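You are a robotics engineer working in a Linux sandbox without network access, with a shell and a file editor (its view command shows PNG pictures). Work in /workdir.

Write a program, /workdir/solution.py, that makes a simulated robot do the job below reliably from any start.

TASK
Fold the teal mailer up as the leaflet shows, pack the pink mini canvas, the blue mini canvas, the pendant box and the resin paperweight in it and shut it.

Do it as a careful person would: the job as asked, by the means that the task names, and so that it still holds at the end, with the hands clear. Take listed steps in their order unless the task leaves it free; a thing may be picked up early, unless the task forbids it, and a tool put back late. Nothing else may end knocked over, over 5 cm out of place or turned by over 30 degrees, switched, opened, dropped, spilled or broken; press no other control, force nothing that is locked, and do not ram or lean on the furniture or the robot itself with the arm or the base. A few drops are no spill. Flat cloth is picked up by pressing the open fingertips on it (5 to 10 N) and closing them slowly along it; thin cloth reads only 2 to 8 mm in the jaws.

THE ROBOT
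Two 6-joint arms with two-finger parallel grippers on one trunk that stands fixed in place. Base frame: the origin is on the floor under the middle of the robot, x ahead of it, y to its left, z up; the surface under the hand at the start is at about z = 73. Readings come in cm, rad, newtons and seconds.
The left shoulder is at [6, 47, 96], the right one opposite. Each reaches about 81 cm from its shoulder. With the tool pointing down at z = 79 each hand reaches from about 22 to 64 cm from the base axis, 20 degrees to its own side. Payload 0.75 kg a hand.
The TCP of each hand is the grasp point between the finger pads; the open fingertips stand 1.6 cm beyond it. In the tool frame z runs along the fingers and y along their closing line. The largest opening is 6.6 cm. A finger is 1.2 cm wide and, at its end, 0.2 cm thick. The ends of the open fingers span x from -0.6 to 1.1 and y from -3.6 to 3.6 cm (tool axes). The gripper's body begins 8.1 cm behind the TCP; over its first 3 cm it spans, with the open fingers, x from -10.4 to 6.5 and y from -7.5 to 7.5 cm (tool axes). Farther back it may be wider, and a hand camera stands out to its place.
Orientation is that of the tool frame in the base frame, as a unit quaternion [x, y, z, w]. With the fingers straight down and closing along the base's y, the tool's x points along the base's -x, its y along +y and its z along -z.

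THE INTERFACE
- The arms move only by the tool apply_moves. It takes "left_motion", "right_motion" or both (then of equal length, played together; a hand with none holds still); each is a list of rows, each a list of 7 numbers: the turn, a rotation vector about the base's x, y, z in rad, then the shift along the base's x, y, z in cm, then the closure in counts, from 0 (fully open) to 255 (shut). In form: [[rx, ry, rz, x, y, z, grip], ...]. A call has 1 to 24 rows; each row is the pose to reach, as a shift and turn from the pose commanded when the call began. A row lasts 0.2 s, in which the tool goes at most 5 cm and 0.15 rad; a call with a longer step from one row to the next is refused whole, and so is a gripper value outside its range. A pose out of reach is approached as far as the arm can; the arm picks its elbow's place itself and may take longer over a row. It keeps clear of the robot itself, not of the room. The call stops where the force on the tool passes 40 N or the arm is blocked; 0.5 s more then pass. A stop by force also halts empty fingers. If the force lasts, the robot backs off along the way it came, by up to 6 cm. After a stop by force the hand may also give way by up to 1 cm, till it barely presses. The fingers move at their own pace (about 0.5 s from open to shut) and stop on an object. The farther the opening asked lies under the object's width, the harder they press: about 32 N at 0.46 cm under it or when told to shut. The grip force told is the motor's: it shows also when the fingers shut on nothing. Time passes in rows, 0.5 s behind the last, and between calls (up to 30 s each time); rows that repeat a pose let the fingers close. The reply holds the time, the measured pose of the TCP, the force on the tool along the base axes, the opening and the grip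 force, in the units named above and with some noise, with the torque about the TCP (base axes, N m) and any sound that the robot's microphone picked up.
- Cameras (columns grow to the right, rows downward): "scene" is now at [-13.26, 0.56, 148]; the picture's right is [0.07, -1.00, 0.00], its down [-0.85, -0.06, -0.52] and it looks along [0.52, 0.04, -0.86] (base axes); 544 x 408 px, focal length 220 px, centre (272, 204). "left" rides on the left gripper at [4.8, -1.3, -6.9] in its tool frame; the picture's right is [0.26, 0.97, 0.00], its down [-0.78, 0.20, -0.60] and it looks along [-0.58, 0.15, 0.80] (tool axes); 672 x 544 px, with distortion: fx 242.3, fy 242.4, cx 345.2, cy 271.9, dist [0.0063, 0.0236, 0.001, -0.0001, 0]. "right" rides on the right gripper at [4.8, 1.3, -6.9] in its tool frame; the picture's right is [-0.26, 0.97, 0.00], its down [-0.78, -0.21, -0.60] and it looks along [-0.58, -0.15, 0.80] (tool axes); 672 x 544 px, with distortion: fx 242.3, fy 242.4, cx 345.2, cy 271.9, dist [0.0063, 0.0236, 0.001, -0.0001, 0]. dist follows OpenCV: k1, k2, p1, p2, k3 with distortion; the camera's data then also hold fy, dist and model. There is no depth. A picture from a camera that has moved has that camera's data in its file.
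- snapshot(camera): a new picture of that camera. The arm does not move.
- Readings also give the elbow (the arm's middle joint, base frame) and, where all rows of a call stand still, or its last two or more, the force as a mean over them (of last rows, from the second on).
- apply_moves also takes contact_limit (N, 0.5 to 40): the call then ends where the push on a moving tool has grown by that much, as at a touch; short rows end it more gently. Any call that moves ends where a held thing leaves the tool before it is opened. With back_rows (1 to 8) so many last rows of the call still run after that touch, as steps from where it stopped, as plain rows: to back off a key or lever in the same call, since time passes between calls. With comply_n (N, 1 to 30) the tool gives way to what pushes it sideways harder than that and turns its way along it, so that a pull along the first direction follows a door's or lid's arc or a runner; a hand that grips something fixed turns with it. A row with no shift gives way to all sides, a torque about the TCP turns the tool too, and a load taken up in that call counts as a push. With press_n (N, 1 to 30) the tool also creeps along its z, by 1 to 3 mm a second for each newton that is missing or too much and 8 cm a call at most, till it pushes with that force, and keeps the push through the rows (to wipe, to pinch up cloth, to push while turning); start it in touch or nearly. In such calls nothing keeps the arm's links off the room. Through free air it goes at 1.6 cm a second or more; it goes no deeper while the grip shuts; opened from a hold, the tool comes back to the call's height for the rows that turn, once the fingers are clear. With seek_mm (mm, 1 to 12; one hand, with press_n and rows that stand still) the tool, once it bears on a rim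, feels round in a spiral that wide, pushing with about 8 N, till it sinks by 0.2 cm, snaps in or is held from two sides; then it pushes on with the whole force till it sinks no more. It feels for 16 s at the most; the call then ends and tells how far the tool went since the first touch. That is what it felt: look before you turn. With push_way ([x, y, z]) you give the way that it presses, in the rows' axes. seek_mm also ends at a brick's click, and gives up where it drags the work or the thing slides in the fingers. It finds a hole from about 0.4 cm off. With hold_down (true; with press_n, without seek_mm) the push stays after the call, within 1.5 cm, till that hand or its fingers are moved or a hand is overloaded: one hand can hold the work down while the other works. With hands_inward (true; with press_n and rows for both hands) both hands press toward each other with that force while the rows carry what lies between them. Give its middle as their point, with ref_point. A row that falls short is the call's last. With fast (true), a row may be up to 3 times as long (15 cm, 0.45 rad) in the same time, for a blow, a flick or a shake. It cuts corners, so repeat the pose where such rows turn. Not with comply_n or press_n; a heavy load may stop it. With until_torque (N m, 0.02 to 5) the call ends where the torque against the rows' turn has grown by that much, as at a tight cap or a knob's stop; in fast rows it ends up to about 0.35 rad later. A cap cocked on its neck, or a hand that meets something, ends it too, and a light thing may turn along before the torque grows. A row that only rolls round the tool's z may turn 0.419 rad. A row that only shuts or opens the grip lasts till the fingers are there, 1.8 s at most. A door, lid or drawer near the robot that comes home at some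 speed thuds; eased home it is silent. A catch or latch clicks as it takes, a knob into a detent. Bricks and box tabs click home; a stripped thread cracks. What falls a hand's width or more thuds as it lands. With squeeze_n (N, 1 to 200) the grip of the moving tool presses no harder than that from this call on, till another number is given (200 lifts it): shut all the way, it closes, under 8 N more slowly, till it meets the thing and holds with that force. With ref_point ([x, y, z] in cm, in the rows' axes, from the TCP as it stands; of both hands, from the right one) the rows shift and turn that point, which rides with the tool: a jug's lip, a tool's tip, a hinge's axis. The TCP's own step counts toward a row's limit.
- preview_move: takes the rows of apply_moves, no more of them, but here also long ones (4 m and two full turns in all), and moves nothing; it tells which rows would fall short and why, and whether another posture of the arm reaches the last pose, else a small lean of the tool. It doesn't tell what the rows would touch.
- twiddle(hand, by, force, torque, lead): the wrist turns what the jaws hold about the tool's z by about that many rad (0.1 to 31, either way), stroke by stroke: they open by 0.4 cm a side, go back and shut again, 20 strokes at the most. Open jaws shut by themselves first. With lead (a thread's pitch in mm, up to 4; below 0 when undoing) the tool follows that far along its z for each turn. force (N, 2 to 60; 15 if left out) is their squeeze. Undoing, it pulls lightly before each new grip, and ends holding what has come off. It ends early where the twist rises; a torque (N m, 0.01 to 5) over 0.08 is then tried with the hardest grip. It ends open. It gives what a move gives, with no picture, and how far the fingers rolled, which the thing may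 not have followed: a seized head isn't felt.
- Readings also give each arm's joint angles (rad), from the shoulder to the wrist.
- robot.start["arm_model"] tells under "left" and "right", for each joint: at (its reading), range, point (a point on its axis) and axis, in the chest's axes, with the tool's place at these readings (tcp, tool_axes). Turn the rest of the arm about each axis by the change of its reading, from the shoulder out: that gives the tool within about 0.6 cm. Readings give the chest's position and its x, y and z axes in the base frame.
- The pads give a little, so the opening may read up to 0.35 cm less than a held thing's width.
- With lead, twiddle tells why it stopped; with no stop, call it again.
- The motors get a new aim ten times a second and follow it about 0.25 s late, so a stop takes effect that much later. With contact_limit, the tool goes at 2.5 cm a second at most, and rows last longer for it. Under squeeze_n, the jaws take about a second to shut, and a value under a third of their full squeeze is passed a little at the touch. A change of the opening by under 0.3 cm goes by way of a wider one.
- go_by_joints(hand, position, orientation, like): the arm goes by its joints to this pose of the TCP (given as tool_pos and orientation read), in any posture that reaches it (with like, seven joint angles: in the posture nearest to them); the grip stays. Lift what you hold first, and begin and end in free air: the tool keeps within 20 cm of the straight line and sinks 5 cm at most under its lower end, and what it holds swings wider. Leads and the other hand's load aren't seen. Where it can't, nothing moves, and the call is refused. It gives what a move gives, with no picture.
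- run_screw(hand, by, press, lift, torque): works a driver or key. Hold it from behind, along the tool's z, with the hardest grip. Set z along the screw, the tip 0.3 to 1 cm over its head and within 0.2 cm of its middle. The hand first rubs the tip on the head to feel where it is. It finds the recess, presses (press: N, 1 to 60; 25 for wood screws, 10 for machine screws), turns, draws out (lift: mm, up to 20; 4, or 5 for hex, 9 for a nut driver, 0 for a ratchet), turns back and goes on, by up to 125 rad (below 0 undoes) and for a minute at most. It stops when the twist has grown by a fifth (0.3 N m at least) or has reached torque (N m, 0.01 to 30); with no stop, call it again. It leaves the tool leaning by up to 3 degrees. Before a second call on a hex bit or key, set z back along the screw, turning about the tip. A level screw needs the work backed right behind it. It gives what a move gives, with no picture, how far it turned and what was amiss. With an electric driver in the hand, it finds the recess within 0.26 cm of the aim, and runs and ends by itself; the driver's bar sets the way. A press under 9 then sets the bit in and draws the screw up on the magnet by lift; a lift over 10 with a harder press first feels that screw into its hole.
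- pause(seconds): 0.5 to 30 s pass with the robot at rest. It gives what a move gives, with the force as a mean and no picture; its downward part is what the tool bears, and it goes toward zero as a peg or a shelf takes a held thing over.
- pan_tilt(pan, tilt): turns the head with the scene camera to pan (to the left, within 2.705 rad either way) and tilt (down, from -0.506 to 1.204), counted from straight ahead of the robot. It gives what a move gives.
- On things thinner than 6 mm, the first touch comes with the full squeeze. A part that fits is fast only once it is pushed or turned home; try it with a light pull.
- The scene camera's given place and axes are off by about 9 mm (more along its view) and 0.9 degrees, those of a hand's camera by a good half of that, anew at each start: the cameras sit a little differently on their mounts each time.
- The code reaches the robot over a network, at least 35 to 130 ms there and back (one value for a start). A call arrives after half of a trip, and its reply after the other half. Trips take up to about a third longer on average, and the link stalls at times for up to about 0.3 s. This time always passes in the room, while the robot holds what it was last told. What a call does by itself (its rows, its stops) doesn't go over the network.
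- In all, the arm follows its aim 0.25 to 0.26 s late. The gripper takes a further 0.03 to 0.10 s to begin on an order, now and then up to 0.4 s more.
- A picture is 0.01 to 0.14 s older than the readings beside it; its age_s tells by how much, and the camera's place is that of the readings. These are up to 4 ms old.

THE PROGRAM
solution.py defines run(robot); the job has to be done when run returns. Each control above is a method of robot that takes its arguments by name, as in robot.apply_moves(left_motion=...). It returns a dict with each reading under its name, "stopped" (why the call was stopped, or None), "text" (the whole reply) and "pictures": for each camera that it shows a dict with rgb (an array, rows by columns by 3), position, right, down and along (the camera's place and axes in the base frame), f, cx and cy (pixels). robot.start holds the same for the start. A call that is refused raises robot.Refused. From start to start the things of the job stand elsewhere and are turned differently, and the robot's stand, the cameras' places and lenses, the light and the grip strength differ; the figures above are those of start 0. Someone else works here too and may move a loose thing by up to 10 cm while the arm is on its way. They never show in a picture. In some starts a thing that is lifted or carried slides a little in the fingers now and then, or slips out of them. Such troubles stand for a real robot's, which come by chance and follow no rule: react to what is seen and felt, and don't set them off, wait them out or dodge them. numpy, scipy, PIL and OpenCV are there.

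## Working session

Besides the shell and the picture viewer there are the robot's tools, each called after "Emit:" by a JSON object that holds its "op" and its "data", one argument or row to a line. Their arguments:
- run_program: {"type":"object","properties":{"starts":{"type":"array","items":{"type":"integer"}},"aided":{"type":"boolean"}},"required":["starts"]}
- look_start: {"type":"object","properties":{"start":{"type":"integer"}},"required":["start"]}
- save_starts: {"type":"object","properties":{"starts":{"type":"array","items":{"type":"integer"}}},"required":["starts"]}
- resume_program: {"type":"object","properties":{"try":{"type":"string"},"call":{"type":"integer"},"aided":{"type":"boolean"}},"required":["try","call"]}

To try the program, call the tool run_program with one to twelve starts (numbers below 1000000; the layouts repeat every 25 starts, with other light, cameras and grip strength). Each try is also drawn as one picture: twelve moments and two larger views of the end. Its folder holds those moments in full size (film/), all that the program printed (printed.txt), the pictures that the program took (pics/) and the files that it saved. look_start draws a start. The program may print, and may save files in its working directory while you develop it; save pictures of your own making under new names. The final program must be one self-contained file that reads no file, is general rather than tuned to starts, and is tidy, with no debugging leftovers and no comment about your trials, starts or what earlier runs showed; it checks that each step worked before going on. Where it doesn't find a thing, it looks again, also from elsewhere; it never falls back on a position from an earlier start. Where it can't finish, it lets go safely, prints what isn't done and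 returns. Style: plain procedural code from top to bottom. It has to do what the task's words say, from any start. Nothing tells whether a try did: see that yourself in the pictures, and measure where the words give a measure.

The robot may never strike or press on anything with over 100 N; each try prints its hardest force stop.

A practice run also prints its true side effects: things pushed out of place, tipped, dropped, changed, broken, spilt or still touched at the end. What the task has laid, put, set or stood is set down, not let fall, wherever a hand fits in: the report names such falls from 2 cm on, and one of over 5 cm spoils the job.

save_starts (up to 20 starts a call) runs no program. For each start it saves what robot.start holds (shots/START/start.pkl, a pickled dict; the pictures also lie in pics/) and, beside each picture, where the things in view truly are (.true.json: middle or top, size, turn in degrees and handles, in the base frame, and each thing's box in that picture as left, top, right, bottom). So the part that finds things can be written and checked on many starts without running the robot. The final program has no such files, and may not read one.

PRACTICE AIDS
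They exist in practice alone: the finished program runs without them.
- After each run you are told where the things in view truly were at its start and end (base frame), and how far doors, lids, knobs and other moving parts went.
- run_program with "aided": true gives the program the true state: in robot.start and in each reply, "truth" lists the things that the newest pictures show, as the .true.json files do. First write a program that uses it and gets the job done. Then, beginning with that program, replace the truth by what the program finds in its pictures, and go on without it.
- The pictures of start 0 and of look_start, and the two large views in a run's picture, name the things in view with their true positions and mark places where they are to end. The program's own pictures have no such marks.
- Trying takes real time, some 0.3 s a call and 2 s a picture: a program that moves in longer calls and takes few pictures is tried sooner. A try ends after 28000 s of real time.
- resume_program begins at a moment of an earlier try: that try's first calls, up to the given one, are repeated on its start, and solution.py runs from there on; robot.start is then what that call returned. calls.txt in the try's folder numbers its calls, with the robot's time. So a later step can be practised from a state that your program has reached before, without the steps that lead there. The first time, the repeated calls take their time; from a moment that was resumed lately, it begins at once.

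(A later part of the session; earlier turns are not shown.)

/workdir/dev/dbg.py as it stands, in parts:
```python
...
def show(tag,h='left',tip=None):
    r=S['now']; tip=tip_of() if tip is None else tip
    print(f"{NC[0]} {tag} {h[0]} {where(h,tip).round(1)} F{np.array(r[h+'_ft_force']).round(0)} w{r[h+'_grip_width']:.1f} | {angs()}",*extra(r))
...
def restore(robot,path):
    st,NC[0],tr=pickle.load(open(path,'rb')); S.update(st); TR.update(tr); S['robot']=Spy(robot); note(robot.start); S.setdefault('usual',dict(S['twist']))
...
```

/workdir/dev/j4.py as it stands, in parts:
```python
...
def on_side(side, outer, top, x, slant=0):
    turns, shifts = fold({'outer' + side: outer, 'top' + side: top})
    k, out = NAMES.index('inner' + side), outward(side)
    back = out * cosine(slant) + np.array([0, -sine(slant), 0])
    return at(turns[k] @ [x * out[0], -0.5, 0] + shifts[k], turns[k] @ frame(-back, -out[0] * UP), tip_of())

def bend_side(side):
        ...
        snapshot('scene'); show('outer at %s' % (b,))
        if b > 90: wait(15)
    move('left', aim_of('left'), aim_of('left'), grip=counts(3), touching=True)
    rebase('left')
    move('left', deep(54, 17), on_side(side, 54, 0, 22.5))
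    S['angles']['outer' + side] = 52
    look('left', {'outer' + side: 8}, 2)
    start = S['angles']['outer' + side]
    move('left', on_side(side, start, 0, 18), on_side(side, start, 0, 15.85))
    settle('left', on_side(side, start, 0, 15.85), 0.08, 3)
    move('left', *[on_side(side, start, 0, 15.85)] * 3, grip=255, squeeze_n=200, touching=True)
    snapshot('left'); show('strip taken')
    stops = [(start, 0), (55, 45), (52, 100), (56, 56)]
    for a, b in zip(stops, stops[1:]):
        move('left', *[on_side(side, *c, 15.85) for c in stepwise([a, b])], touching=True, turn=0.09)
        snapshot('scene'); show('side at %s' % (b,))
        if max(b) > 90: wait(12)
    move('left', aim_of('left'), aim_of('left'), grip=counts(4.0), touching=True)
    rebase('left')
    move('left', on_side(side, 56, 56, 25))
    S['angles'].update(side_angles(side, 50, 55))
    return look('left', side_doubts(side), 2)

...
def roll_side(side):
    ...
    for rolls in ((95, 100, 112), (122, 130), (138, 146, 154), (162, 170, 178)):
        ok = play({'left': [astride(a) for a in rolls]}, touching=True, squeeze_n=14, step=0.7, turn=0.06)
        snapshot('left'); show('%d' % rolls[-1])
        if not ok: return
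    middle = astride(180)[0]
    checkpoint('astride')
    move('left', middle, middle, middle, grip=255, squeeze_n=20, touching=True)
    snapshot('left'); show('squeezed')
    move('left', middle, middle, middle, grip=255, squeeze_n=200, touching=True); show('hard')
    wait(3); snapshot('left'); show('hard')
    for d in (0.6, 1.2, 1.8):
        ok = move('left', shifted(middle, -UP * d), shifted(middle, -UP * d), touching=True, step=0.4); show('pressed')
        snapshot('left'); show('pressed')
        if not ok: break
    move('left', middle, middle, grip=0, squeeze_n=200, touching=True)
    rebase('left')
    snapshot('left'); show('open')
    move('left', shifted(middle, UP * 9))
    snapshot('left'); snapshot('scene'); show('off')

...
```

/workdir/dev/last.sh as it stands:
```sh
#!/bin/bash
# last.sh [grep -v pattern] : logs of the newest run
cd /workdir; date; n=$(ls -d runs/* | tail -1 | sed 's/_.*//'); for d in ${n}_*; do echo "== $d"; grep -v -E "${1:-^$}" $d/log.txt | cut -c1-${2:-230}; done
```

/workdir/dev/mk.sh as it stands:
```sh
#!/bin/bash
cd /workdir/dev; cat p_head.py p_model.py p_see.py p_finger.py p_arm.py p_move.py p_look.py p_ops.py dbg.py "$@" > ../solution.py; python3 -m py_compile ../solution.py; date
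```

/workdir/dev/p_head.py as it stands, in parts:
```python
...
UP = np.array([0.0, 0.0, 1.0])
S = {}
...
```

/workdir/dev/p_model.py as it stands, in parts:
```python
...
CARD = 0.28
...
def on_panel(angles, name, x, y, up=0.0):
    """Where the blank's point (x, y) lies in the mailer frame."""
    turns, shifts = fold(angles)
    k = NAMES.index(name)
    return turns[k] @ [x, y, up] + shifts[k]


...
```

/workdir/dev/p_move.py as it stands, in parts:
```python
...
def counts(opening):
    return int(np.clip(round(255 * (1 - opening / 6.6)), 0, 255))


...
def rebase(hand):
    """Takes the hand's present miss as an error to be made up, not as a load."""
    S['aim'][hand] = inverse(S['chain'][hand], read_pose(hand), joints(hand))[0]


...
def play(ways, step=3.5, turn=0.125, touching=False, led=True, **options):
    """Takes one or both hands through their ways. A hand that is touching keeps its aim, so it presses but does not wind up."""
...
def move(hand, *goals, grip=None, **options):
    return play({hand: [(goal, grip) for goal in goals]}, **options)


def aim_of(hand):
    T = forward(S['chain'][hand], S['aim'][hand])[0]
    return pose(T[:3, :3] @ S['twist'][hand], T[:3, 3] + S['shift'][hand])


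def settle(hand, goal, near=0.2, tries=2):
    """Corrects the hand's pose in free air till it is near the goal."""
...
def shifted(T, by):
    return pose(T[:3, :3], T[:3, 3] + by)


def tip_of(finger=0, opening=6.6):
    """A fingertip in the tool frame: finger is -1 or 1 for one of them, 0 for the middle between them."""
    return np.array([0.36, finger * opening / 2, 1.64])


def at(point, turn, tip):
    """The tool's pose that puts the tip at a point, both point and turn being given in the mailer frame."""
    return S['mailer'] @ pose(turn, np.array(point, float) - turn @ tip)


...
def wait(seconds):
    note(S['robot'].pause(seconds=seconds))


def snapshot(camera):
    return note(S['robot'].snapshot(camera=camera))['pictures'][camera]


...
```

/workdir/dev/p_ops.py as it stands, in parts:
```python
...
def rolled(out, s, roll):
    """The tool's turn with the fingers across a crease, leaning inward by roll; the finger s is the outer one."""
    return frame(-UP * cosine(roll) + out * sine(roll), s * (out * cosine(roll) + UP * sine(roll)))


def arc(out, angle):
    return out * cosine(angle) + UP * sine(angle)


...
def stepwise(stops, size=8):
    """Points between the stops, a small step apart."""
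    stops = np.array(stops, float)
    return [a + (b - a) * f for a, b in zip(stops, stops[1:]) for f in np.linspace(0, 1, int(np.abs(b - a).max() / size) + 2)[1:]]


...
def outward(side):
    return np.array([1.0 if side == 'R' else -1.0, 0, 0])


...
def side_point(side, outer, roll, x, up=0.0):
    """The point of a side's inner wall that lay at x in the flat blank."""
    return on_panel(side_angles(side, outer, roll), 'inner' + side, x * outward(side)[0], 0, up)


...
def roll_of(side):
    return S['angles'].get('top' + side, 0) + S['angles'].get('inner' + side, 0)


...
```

```bash
cd /workdir/dev
python3 - <<'EOF'
s=open('j4.py').read()
a=s.index("    move('left', on_side(side, start, 0, 18)"); b=s.index("    move('left', aim_of('left'), aim_of('left'), grip=counts(4.0), touching=True)\n    rebase('left')\n    move('left', on_side(side, 56, 56, 25))")
s=s[:a]+"""    out = outward(side); sg = int(out[0])
    def prying(outer, bent, opening=1.0):
        return at(on_panel({'outer' + side: outer}, 'outer' + side, 14.9 * sg, -0.3, CARD / 2), rolled(out, sg, outer + bent - 90), tip_of(-sg, opening))
    move('left', on_side(side, start, 0, 18), on_side(side, start, 0, 14.9))
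    settle('left', on_side(side, start, 0, 14.9), 0.08, 3)
    move('left', *[prying(start, 3)] * 3, grip=counts(1.0), squeeze_n=200, touching=True)
    snapshot('left'); show('strip taken')
    stops = [(start, 3), (52, 45), (48, 106), (54, 58)]
    for a, b in zip(stops, stops[1:]):
        move('left', *[prying(*c) for c in stepwise([a, b])], touching=True, turn=0.09)
        snapshot('scene'); show('side at %s' % (b,))
        if max(b) > 90: wait(14)
"""+s[b:]
s=s.replace("""    move('left', middle, middle, middle, grip=255, squeeze_n=200, touching=True); show('hard')
    wait(3); snapshot('left'); show('hard')
    for d in (0.6, 1.2, 1.8):
        ok = move('left', shifted(middle, -UP * d), shifted(middle, -UP * d), touching=True, step=0.4); show('pressed')
""","""    move('left', middle, middle, middle, grip=255, squeeze_n=200, touching=True); show('hard')
    wait(3); snapshot('left'); show('hard')
    for d in (0.6, 1.2, 1.8):
        ok = move('left', shifted(middle, -UP * d), shifted(middle, -UP * d), touching=True, step=0.4, squeeze_n=12); show('pressed')
""")
open('j4.py','w').write(s)
EOF
./mk.sh j4.py
```

```text
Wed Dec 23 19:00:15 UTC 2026
```

Emit:
{"op": "resume_program", "data": {
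  "try": "046_start14",
  "call": 227,
  "aided": true
}}

```text
start 14: the program ran to its end; ended at 606 s after 91 calls; force stops 0; side effects: none; picture: runs/053_start14/film.png
truly, at the start (base frame, cm): teal mailer middle [38.6, 31.0, 73.1], turned -27.0 degrees; pink mini canvas middle [28.1, -7.0, 74.9], turned -15.0 degrees; teal mailer inside top [38.8, 31.3, 73.3], turned -27.0 degrees; blue mini canvas middle [36.0, -9.1, 74.9], turned -22.0 degrees; pendant box middle [31.6, 3.4, 75.0], turned -25.0 degrees; resin paperweight middle [39.5, 1.3, 75.0], turned -19.0 degrees; order board middle [33.8, -2.6, 73.5], turned -19.0 degrees; teal mailer left outer wall middle [27.3, 36.8, 73.1], turned to -0.0 degrees (shut 90.0, open 0.0); teal mailer back wall middle [42.6, 38.8, 73.1], turned to -0.0 degrees (shut 90.0, open 0.0); teal mailer front wall middle [34.6, 23.2, 73.1], turned to 0.0 degrees (shut 90.0, open 0.0); teal mailer left wall top middle [24.4, 38.3, 73.1], turned to -0.0 degrees (shut 90.0, open 0.0); teal mailer left back ear middle [31.8, 44.2, 73.1], turned to 0.0 degrees (shut 90.0, open 0.0); teal mailer left front ear middle [23.9, 28.8, 73.1], turned to -0.0 degrees (shut 90.0, open 0.0); teal mailer left inner wall middle [21.6, 39.7, 73.1], turned to 0.0 degrees (shut 90.0, open 0.0); teal mailer right outer wall middle [50.0, 25.2, 73.1], turned to -0.0 degrees (shut 90.0, open 0.0); teal mailer lid middle [46.6, 46.5, 73.1], turned to -0.0 degrees (shut 90.0, open 0.0)
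truly, at the end (base frame, cm): teal mailer middle [46.1, 38.7, 73.1], turned 94.0 degrees; pink mini canvas middle [28.1, -7.0, 74.9], turned -15.0 degrees; teal mailer inside top [45.7, 38.7, 73.3], turned 94.0 degrees; blue mini canvas middle [36.0, -9.1, 74.9], turned -22.0 degrees; pendant box middle [31.6, 3.4, 75.0], turned -25.0 degrees; resin paperweight middle [39.5, 1.3, 75.0], turned -19.0 degrees; teal mailer right inner wall middle [45.5, 49.2, 79.5], turned to 69.9 degrees (shut 90.0, open 0.0); teal mailer right wall top middle [45.3, 51.9, 78.2], turned to 36.9 degrees (shut 90.0, open 0.0); teal mailer right lid wing middle [36.7, 49.0, 84.5], turned to -1.2 degrees (shut 90.0, open 0.0); teal mailer right back ear middle [41.5, 48.3, 76.5], turned to 82.0 degrees (shut 90.0, open 0.0); teal mailer right outer wall middle [45.4, 50.2, 75.5], turned to 54.3 degrees (shut 90.0, open 0.0); teal mailer lid middle [37.5, 38.2, 84.4], turned to 0.2 degrees (shut 90.0, open 0.0); teal mailer front wall middle [52.4, 39.1, 76.0], turned to 82.1 degrees (shut 90.0, open 0.0); teal mailer back wall middle [39.5, 38.3, 76.0], turned to 76.0 degrees (shut 90.0, open 0.0); teal mailer tuck flap middle [35.5, 38.1, 92.4], turned to 0.1 degrees (shut 90.0, open 0.0); teal mailer left front ear middle [50.5, 29.0, 76.2], turned to 78.2 degrees (shut 90.0, open 0.0)
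truly, parts that move: teal mailer left outer wall turns from 90 (shut) to 0 (open) degrees: -0 at the start, -0 to 33.2 on the way, 28.6 at the end; teal mailer back wall turns from 90 (shut) to 0 (open) degrees: -0 at the start, -0 to 90.3 on the way, 76 at the end; teal mailer front wall turns from 90 (shut) to 0 (open) degrees: 0 at the start, 0 to 92.3 on the way, 82.1 at the end; teal mailer left wall top turns from 90 (shut) to 0 (open) degrees: -0 at the start, -0 to 0.5 on the way, 0.4 at the end; teal mailer left back ear turns from 90 (shut) to 0 (open) degrees: 0 at the start, 0 to 75.7 on the way, 74.6 at the end; teal mailer left front ear turns from 90 (shut) to 0 (open) degrees: -0 at the start, -0 to 87.7 on the way, 78.2 at the end; teal mailer left inner wall turns from 90 (shut) to 0 (open) degrees: 0 at the start, 0 to 0.3 on the way, 0.3 at the end; teal mailer right outer wall turns from 90 (shut) to 0 (open) degrees: -0 at the start, -0 to 94.9 on the way, 54.3 at the end
```

```bash
cd /workdir; dev/last.sh '^$' 240
```

```text
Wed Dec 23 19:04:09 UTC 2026
== runs/053_start14
230 look0 l ok 213/324 err [ 0.14 -0.09] 0.1 outerR=31(31) 0.1s
234 taken l [12.8 -0.5  2.9] F[-10.  -6.   6.] w0.3 | [40.0, 38.9, 73.2] y91 t0 back=70 bearR=78 fearL=78 fearR=74 front=82 outerR=36
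236 outer at 98 l [ 9.5 -1.1  5. ] F[-7.  1. 14.] w0.2 | [40.3, 38.9, 73.1] y93 t0 back=70 bearR=103 fearL=78 fearR=119 front=78 outerR=95
239 outer at 54 l [12.2 -0.4  3.8] F[-14.  -4.   9.] w0.2 | [40.5, 38.9, 73.1] y94 t0 back=70 bearR=82 fearL=78 fearR=78 front=78 outerR=52
242 look1 l ok 83/154 err [-0.71  0.31] -2.6 outerR=53(52) 0.1s
247 strip taken l [13.2 -0.5  4.2] F[10.  6. -7.] w1.0 | [40.5, 38.9, 73.1] y94 t0 back=70 bearR=82 fearR=78 front=78 outerR=52
249 side at (52, 45) l [13.5 -0.5  4.6] F[0. 0. 5.] w1.1 | [40.4, 39.2, 73.1] y95 t0 back=70 bearR=82 fearR=78 front=77 innerR=14 outerR=53 topR=22
251 side at (48, 106) l [13.5 -0.6  5.2] F[-10.   2.  16.] w0.8 | [39.6, 40.3, 73.4] y89 t1 back=70 bearR=82 fearR=84 front=86 innerR=12 outerR=57 topR=81
254 side at (54, 58) l [13.4 -0.4  4.7] F[11. -2. -7.] w1.0 | [39.7, 39.7, 73.1] y88 t0 back=70 bearR=82 fearR=83 front=84 innerR=2 outerR=54 topR=53
257 look2 l ok 81/148 err [ 0.64 -0.29] 0.5 outerR=52(54) topR=52(48) innerR=-0(2) 0.1s
True
CHECKPOINT bent 257 t 533.9
258 bent l [ 9.5  0.5 12.9] F[-1.  1. -8.] w4.0 | [39.7, 39.7, 73.1] y88 t0 back=70 bearR=82 fearR=83 front=84 innerR=2 outerR=54 topR=48
261 look3 l ok 58/146 err [0.14 0.18] -0.4 front=85(84) 0.1s
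265 taken l [-2.5 -6.3  3.2] F[14. -4. -0.] w0.2 | [39.9, 39.6, 73.2] y89 t0 back=70 bearL=76 fearL=79 fearR=82 front=84 innerR=2 outerL=29 outerR=52
271 front up l [-2.6 -6.5  8.8] F[-1.  0. -8.] w4.0 | [45.4, 38.9, 73.1] y93 t0 back=70 bearL=76 fearL=79 fearR=82 front=84 innerR=2 outerL=29
274 look4 l ok 136/229 err [-1.17 -0.41] -0.7 lid=-3(-0) back=72(70) 0.1s
277 wing taken l [ 7.3  9.6 11. ] F[-8. -4.  8.] w0.2 | [45.3, 38.8, 73.2] y92 t0 back=71 bearR=82 front=84 innerR=2 outerR=51 topR=48
279 back up l [ 7.3  4.5 11.4] F[-12.  -3.  10.] w0.2 | [45.5, 38.6, 73.2] y92 t0 back=90 bearR=87 front=84 lid=8 outerR=51 topR=47 wingR=-6
283 left it l [16.7  7.6 11.3] F[-6. -8.  3.] w6.6 | [45.5, 38.6, 73.1] y92 t0 back=77 bearR=82 front=84 outerR=51 topR=47
286 look5 l ok 103/161 err [ 0.41 -0.12] -0.0 outerR=51(51) topR=47(47) innerR=3(1) 0.2s
CHECKPOINT upright 286 t 575.7
290 ceiling l [11.9 -0.1 11.5] F[-11.   4.   3.] w6.6 | [45.5, 38.6, 73.1] y92 t0 back=77 bearR=82 fearR=84 front=82 innerR=4 outerR=64 topR=67
292 ceiling l [ 8.3 -0.   9.6] F[ 7. -3. -5.] w6.6 | [45.5, 38.1, 73.1] y91 t0 back=76 bearR=90 fearR=88 front=82 innerR=6 outerR=84 topR=72
294 rolled l [8.4 0.1 6.2] F[-12.  -3.   2.] w6.6 | [46.0, 37.1, 73.1] y90 t0 back=76 bearR=87 fearL=78 front=82 innerR=4 outerR=83 topR=66
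CHECKPOINT straddle 294 t 584.9
296 112 l [ 7.7 -0.3  5.6] F[ 7. -0.  3.] w4.5 | [46.1, 36.9, 73.1] y90 t0 back=76 bearR=88 fearL=78 front=82 innerR=18 outerR=77 topR=76
298 130 l [ 7.6 -0.5  5.1] F[-7. -1. 14.] w3.9 | [46.0, 37.2, 73.1] y90 t0 back=77 bearR=87 fearL=78 front=82 innerR=83 outerR=81 topR=33
300 154 l [ 7.9 -0.6  4.6] F[ 3. -8. 25.] w3.4 | [46.1, 37.7, 73.2] y90 t0 back=78 bearR=88 fearL=78 front=82 innerR=109 outerR=85 topR=12
302 178 l [9.4 0.2 2.7] F[ 1. -2.  6.] w1.9 | [46.1, 39.0, 73.1] y94 t0 back=80 bearL=75 bearR=89 fearL=78 front=82 innerR=110 outerR=89 topR=52
CHECKPOINT astride 302 t 592.1
304 squeezed l [9.6 0.2 2.7] F[ 3. -1.  7.] w1.4 | [46.1, 39.0, 73.1] y94 t0 back=81 bearR=90 fearL=78 front=82 innerR=116 outerR=90 topR=53
305 hard l [9.7 0.2 2.7] F[0. 1. 4.] w0.8 | [46.0, 38.9, 73.1] y94 t0 back=81 bearR=90 fearL=78 front=82 innerR=122 outerR=90 topR=56
307 hard l [9.8 0.2 2.6] F[-1.  1.  7.] w0.8 | [46.0, 38.9, 73.1] y94 t0 back=82 bearR=90 fearL=78 front=82 innerR=120 outerR=90 topR=59
308 pressed l [9.8 0.2 2.6] F[-4. -0. 16.] w0.8 | [46.0, 38.9, 73.1] y94 t0 back=82 bearR=90 fearL=78 front=82 innerR=120 outerR=90 topR=60
309 pressed l [9.8 0.2 2.6] F[-4. -0. 16.] w0.8 | [46.0, 38.9, 73.1] y94 t0 back=82 bearR=90 fearL=78 front=82 innerR=119 outerR=90 topR=60
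310 pressed l [9.8 0.  2.1] F[-2. -0. 19.] w0.9 | [46.0, 38.9, 73.1] y94 t0 back=82 bearL=75 bearR=90 fearL=78 front=82 innerR=118 outerR=90 topR=61
311 pressed l [9.8 0.  2.1] F[-2. -0. 19.] w0.9 | [46.0, 38.9, 73.1] y94 t0 back=82 bearL=75 bearR=90 fearL=78 front=82 innerR=118 outerR=90 topR=61
312 pressed l [ 9.7 -0.1  1.7] F[ 1. -0. 20.] w0.9 | [46.0, 38.9, 73.1] y94 t0 back=82 bearL=75 bearR=90 fearL=78 front=82 innerR=118 outerR=90 topR=62
313 pressed l [ 9.7 -0.1  1.7] F[ 1. -0. 20.] w0.9 | [46.0, 38.9, 73.1] y94 t0 back=82 bearL=75 fearL=78 front=82 innerR=118 outerR=90 topR=62
315 open l [9.8 0.  2.6] F[-2.  0. -8.] w6.6 | [46.1, 39.3, 73.1] y94 t0 back=77 bearL=75 bearR=82 fearL=78 front=82 innerR=70 outerR=63 topR=37
318 off l [ 9.3 -0.2 11.1] F[-0.  0. -7.] w6.6 | [46.1, 38.7, 73.1] y94 t0 back=76 bearR=82 fearL=78 front=82 innerR=70 outerR=54 topR=37
```

```bash
cd /workdir/dev
cat > j5.py <<'EOF'
exec(open('/workdir/dev/j4.py').read().split('def roll_side')[0])
def roll_side(side):
    out = outward(side); s = int(out[0])
    edge = side_point(side, S['angles']['outer' + side], roll_of(side), 21.9)
    def over(edge, gap=0.0):
        return at(edge + 2.1 * arc(out, -23) + arc(out, 67) * (0.2 + gap), rolled(out, s, 45), tip_of(-s))
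    def pushing(lean):
        return at(side_point(side, 90, 80, 20.2, -0.6) - out * 0.5, rolled(out, s, lean), tip_of(-s))
    def astride(roll, drift):
        inner = side_point(side, 90, roll, 18.5, -0.2)
        outer = out * 10.05 + UP * min(inner[2], 4.4)
        lean = np.degrees(np.arctan2((outer - inner)[2], (outer - inner) @ out))
        return at((inner + outer) / 2 - out * drift, rolled(out, s, lean), tip_of()), counts(np.linalg.norm(outer - inner))
    move('left', shifted(over(edge, 2), UP * 4), over(edge, 1.5), grip=0)
    settle('left', over(edge, 1.5))
    move('left', over(edge, -0.4), over(out * 7.5 + UP * min(edge[2] - 0.8, 9.7)), over(out * 4.6 + UP * 8.0), pushing(40), touching=True, step=1.5)
    snapshot('scene'); show('ceiling')
    move('left', *[pushing(a) for a in range(34, -27, -6)], touching=True)
    snapshot('left'); show('rolled')
    for steps in (((82, 1.2), (84, 1.8)), ((90, 2.2), (97, 2.6)), ((106, 2.9), (115, 3.2)), ((125, 3.5), (135, 3.8)), ((146, 4.0), (157, 4.2)), ((168, 4.3), (180, 4.4))):
        ok = play({'left': [astride(*a) for a in steps]}, touching=True, squeeze_n=20, step=0.5, turn=0.06)
        snapshot('left'); show('%d' % steps[-1][0])
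        if not ok: return
    middle = astride(180, 4.4)[0]
    move('left', middle, middle, middle, grip=255, squeeze_n=200, touching=True); show('hard')
    wait(2); snapshot('left'); show('hard')
    move('left', middle, middle, grip=0, squeeze_n=200, touching=True)
    rebase('left')
    snapshot('left'); show('open')
    move('left', shifted(middle, UP * 9))
    snapshot('left'); snapshot('scene'); show('off')
def run(robot):
    restore(robot,'/workdir/runs/053_start14/cp_upright.pkl')
    roll_side('R')
EOF
./mk.sh j5.py
```

```text
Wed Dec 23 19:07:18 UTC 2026
```

Emit:
{"op": "resume_program", "data": {
  "try": "053_start14",
  "call": 286,
  "aided": true
}}

```text
start 14: the program ran to its end; ended at 601 s after 26 calls; force stops 0; side effects: none; picture: runs/054_start14/film.png
truly, at the start (base frame, cm): teal mailer middle [38.6, 31.0, 73.1], turned -27.0 degrees; pink mini canvas middle [28.1, -7.0, 74.9], turned -15.0 degrees; teal mailer inside top [38.8, 31.3, 73.3], turned -27.0 degrees; blue mini canvas middle [36.0, -9.1, 74.9], turned -22.0 degrees; pendant box middle [31.6, 3.4, 75.0], turned -25.0 degrees; resin paperweight middle [39.5, 1.3, 75.0], turned -19.0 degrees; order board middle [33.8, -2.6, 73.5], turned -19.0 degrees; teal mailer left outer wall middle [27.3, 36.8, 73.1], turned to -0.0 degrees (shut 90.0, open 0.0); teal mailer back wall middle [42.6, 38.8, 73.1], turned to -0.0 degrees (shut 90.0, open 0.0); teal mailer front wall middle [34.6, 23.2, 73.1], turned to 0.0 degrees (shut 90.0, open 0.0); teal mailer left wall top middle [24.4, 38.3, 73.1], turned to -0.0 degrees (shut 90.0, open 0.0); teal mailer left back ear middle [31.8, 44.2, 73.1], turned to 0.0 degrees (shut 90.0, open 0.0); teal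 mailer left front ear middle [23.9, 28.8, 73.1], turned to -0.0 degrees (shut 90.0, open 0.0); teal mailer left inner wall middle [21.6, 39.7, 73.1], turned to 0.0 degrees (shut 90.0, open 0.0); teal mailer right outer wall middle [50.0, 25.2, 73.1], turned to -0.0 degrees (shut 90.0, open 0.0); teal mailer lid middle [46.6, 46.5, 73.1], turned to -0.0 degrees (shut 90.0, open 0.0)
truly, at the end (base frame, cm): teal mailer middle [45.8, 28.9, 73.1], turned 87.0 degrees; pink mini canvas middle [28.1, -7.0, 74.9], turned -15.0 degrees; teal mailer inside top [45.4, 28.9, 73.3], turned 87.0 degrees; blue mini canvas middle [36.0, -9.1, 74.9], turned -22.0 degrees; pendant box middle [31.6, 3.4, 75.0], turned -25.0 degrees; resin paperweight middle [39.5, 1.3, 75.0], turned -19.0 degrees; teal mailer right inner wall middle [46.4, 40.8, 81.1], turned to 12.1 degrees (shut 90.0, open 0.0); teal mailer right wall top middle [46.4, 42.0, 78.2], turned to 47.8 degrees (shut 90.0, open 0.0); teal mailer right lid wing middle [37.8, 40.1, 84.5], turned to -1.2 degrees (shut 90.0, open 0.0); teal mailer right outer wall middle [46.4, 40.4, 75.5], turned to 54.0 degrees (shut 90.0, open 0.0); teal mailer right back ear middle [42.3, 38.9, 76.4], turned to 82.1 degrees (shut 90.0, open 0.0); teal mailer right front ear middle [50.0, 38.6, 76.3], turned to 80.7 degrees (shut 90.0, open 0.0); teal mailer lid middle [37.4, 29.2, 84.4], turned to 0.6 degrees (shut 90.0, open 0.0); teal mailer tuck flap middle [35.7, 29.3, 92.5], turned to 0.1 degrees (shut 90.0, open 0.0); teal mailer back wall middle [39.3, 29.2, 76.0], turned to 77.1 degrees (shut 90.0, open 0.0); teal mailer front wall middle [52.2, 28.6, 76.0], turned to 81.1 degrees (shut 90.0, open 0.0)
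truly, parts that move: teal mailer left outer wall turns from 90 (shut) to 0 (open) degrees: -0 at the start, -0 to 33.2 on the way, 28.6 at the end; teal mailer back wall turns from 90 (shut) to 0 (open) degrees: -0 at the start, -0 to 90.3 on the way, 77.1 at the end; teal mailer front wall turns from 90 (shut) to 0 (open) degrees: 0 at the start, 0 to 92.3 on the way, 81.1 at the end; teal mailer left wall top turns from 90 (shut) to 0 (open) degrees: -0 at the start, -0 to 0.5 on the way, 0.4 at the end; teal mailer left back ear turns from 90 (shut) to 0 (open) degrees: 0 at the start, 0 to 75.7 on the way, 74.6 at the end; teal mailer left front ear turns from 90 (shut) to 0 (open) degrees: -0 at the start, -0 to 87.7 on the way, 78.3 at the end; teal mailer left inner wall turns from 90 (shut) to 0 (open) degrees: 0 at the start, 0 to 0.3 on the way, 0.3 at the end; teal mailer right outer wall turns from 90 (shut) to 0 (open) degrees: -0 at the start, -0 to 94.9 on the way, 54 at the end
```

```bash
cd /workdir; dev/last.sh '^$' 240
```

```text
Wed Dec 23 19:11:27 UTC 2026
== runs/054_start14
290 ceiling l [ 7.7 -0.1 10. ] F[-1.  1. -6.] w6.6 | [45.6, 37.4, 73.1] y91 t0 back=76 bearR=88 fearR=88 front=82 innerR=5 outerR=84 topR=68
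292 rolled l [8.  0.  6.3] F[-11.  -3.   3.] w6.6 | [46.1, 36.2, 73.1] y89 t0 back=76 bearR=86 fearL=78 front=82 innerR=4 outerR=79 topR=62
294 84 l [ 7.  -0.1  6.1] F[12.  5. -1.] w3.7 | [46.3, 35.8, 73.1] y88 t0 back=76 bearR=84 fearL=78 front=82 innerR=4 outerR=73 topR=67
296 97 l [ 6.  -0.2  6.1] F[12.  4. -1.] w3.5 | [46.3, 35.7, 73.1] y88 t0 back=75 bearR=87 fearL=78 front=82 innerR=4 outerR=82 topR=67
298 115 l [ 5.5 -0.4  5.9] F[9. 4. 4.] w3.1 | [46.2, 35.5, 73.1] y88 t0 back=75 bearR=92 fearL=78 front=82 innerR=7 outerR=86 topR=70
300 135 l [ 5.1 -0.6  5.8] F[-8.  3.  8.] w2.7 | [46.2, 35.5, 73.1] y88 t0 back=76 bearR=101 fearL=78 front=82 innerR=20 outerR=91 topR=66
302 157 l [ 5.  -0.7  5.7] F[-3.  2. 22.] w2.2 | [46.2, 35.5, 73.1] y88 t0 back=76 bearR=103 fearL=78 front=82 innerR=29 outerR=92 topR=64
304 180 l [ 5.1 -0.7  5.6] F[ 4. -1. 28.] w1.6 | [46.2, 35.5, 73.1] y88 t0 back=77 bearR=106 fearL=78 front=81 innerR=29 outerR=93 topR=64
305 hard l [ 5.3 -0.8  5.7] F[-6.  0. 28.] w0.0 | [46.3, 35.4, 73.1] y89 t0 back=78 bearR=107 fearL=78 front=81 innerR=21 outerR=93 topR=67
307 hard l [ 5.3 -0.8  5.7] F[-5.  2. 26.] w0.0 | [46.3, 35.4, 73.1] y89 t0 back=78 bearR=107 fearL=78 front=81 innerR=21 outerR=93 topR=68
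309 open l [ 5.5 -0.8  5.9] F[7. 1. 3.] w6.5 | [46.5, 32.4, 73.1] y88 t0 back=79 bearR=106 fearL=78 front=81 innerR=18 outerR=93 topR=69 left hand out of reach, approached as far as the arm can: row 1 (row 1: the arm can't take that pose fr
312 off l [ 4.9  0.6 11.4] F[-1.  0. -8.] w6.6 | [45.8, 28.9, 73.1] y87 t0 back=77 bearR=82 front=81 innerR=12 outerR=54 topR=48
```

```bash
cd /workdir; ls dev; wc -l dev/p_*.py dev/j*.py dev/dbg.py
```

```text
all.png
dbg.py
e1.py
e10.py
e11.py
e2.py
e3.py
e4.py
e5.py
e6.py
e7.py
e8.py
e9.py
f1.py
f2.py
f3.py
f4.py
f5.py
f6.py
f7.py
f8.py
f9.py
g1.py
g2.py
h1.py
hs.py
i1.py
i2.py
i3.py
j1.py
j2.py
j3.py
j4.py
j5.py
k1.py
last.sh
lk.py
m.png
m0.png
mk.sh
mont.py
off.py
old_ops1.py
p_arm.py
p_finger.py
p_head.py
p_look.py
p_model.py
p_move.py
p_ops.py
p_see.py
parts.py
post.pkl
r1.py
r2.py
summ.py
t1.py
t10.py
t11.py
t12.py
t13.py
t14.py
t15.py
t2.py
t3.py
t4.py
t5.py
t6.py
t7.py
t8.py
t9.py
top.py
u.py
v.py
x0.py
   44 dev/p_arm.py
   63 dev/p_finger.py
   32 dev/p_head.py
  104 dev/p_look.py
  232 dev/p_model.py
  131 dev/p_move.py
  404 dev/p_ops.py
   65 dev/p_see.py
   30 dev/j1.py
   44 dev/j2.py
   46 dev/j3.py
  114 dev/j4.py
   34 dev/j5.py
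   51 dev/dbg.py
 1394 total
```

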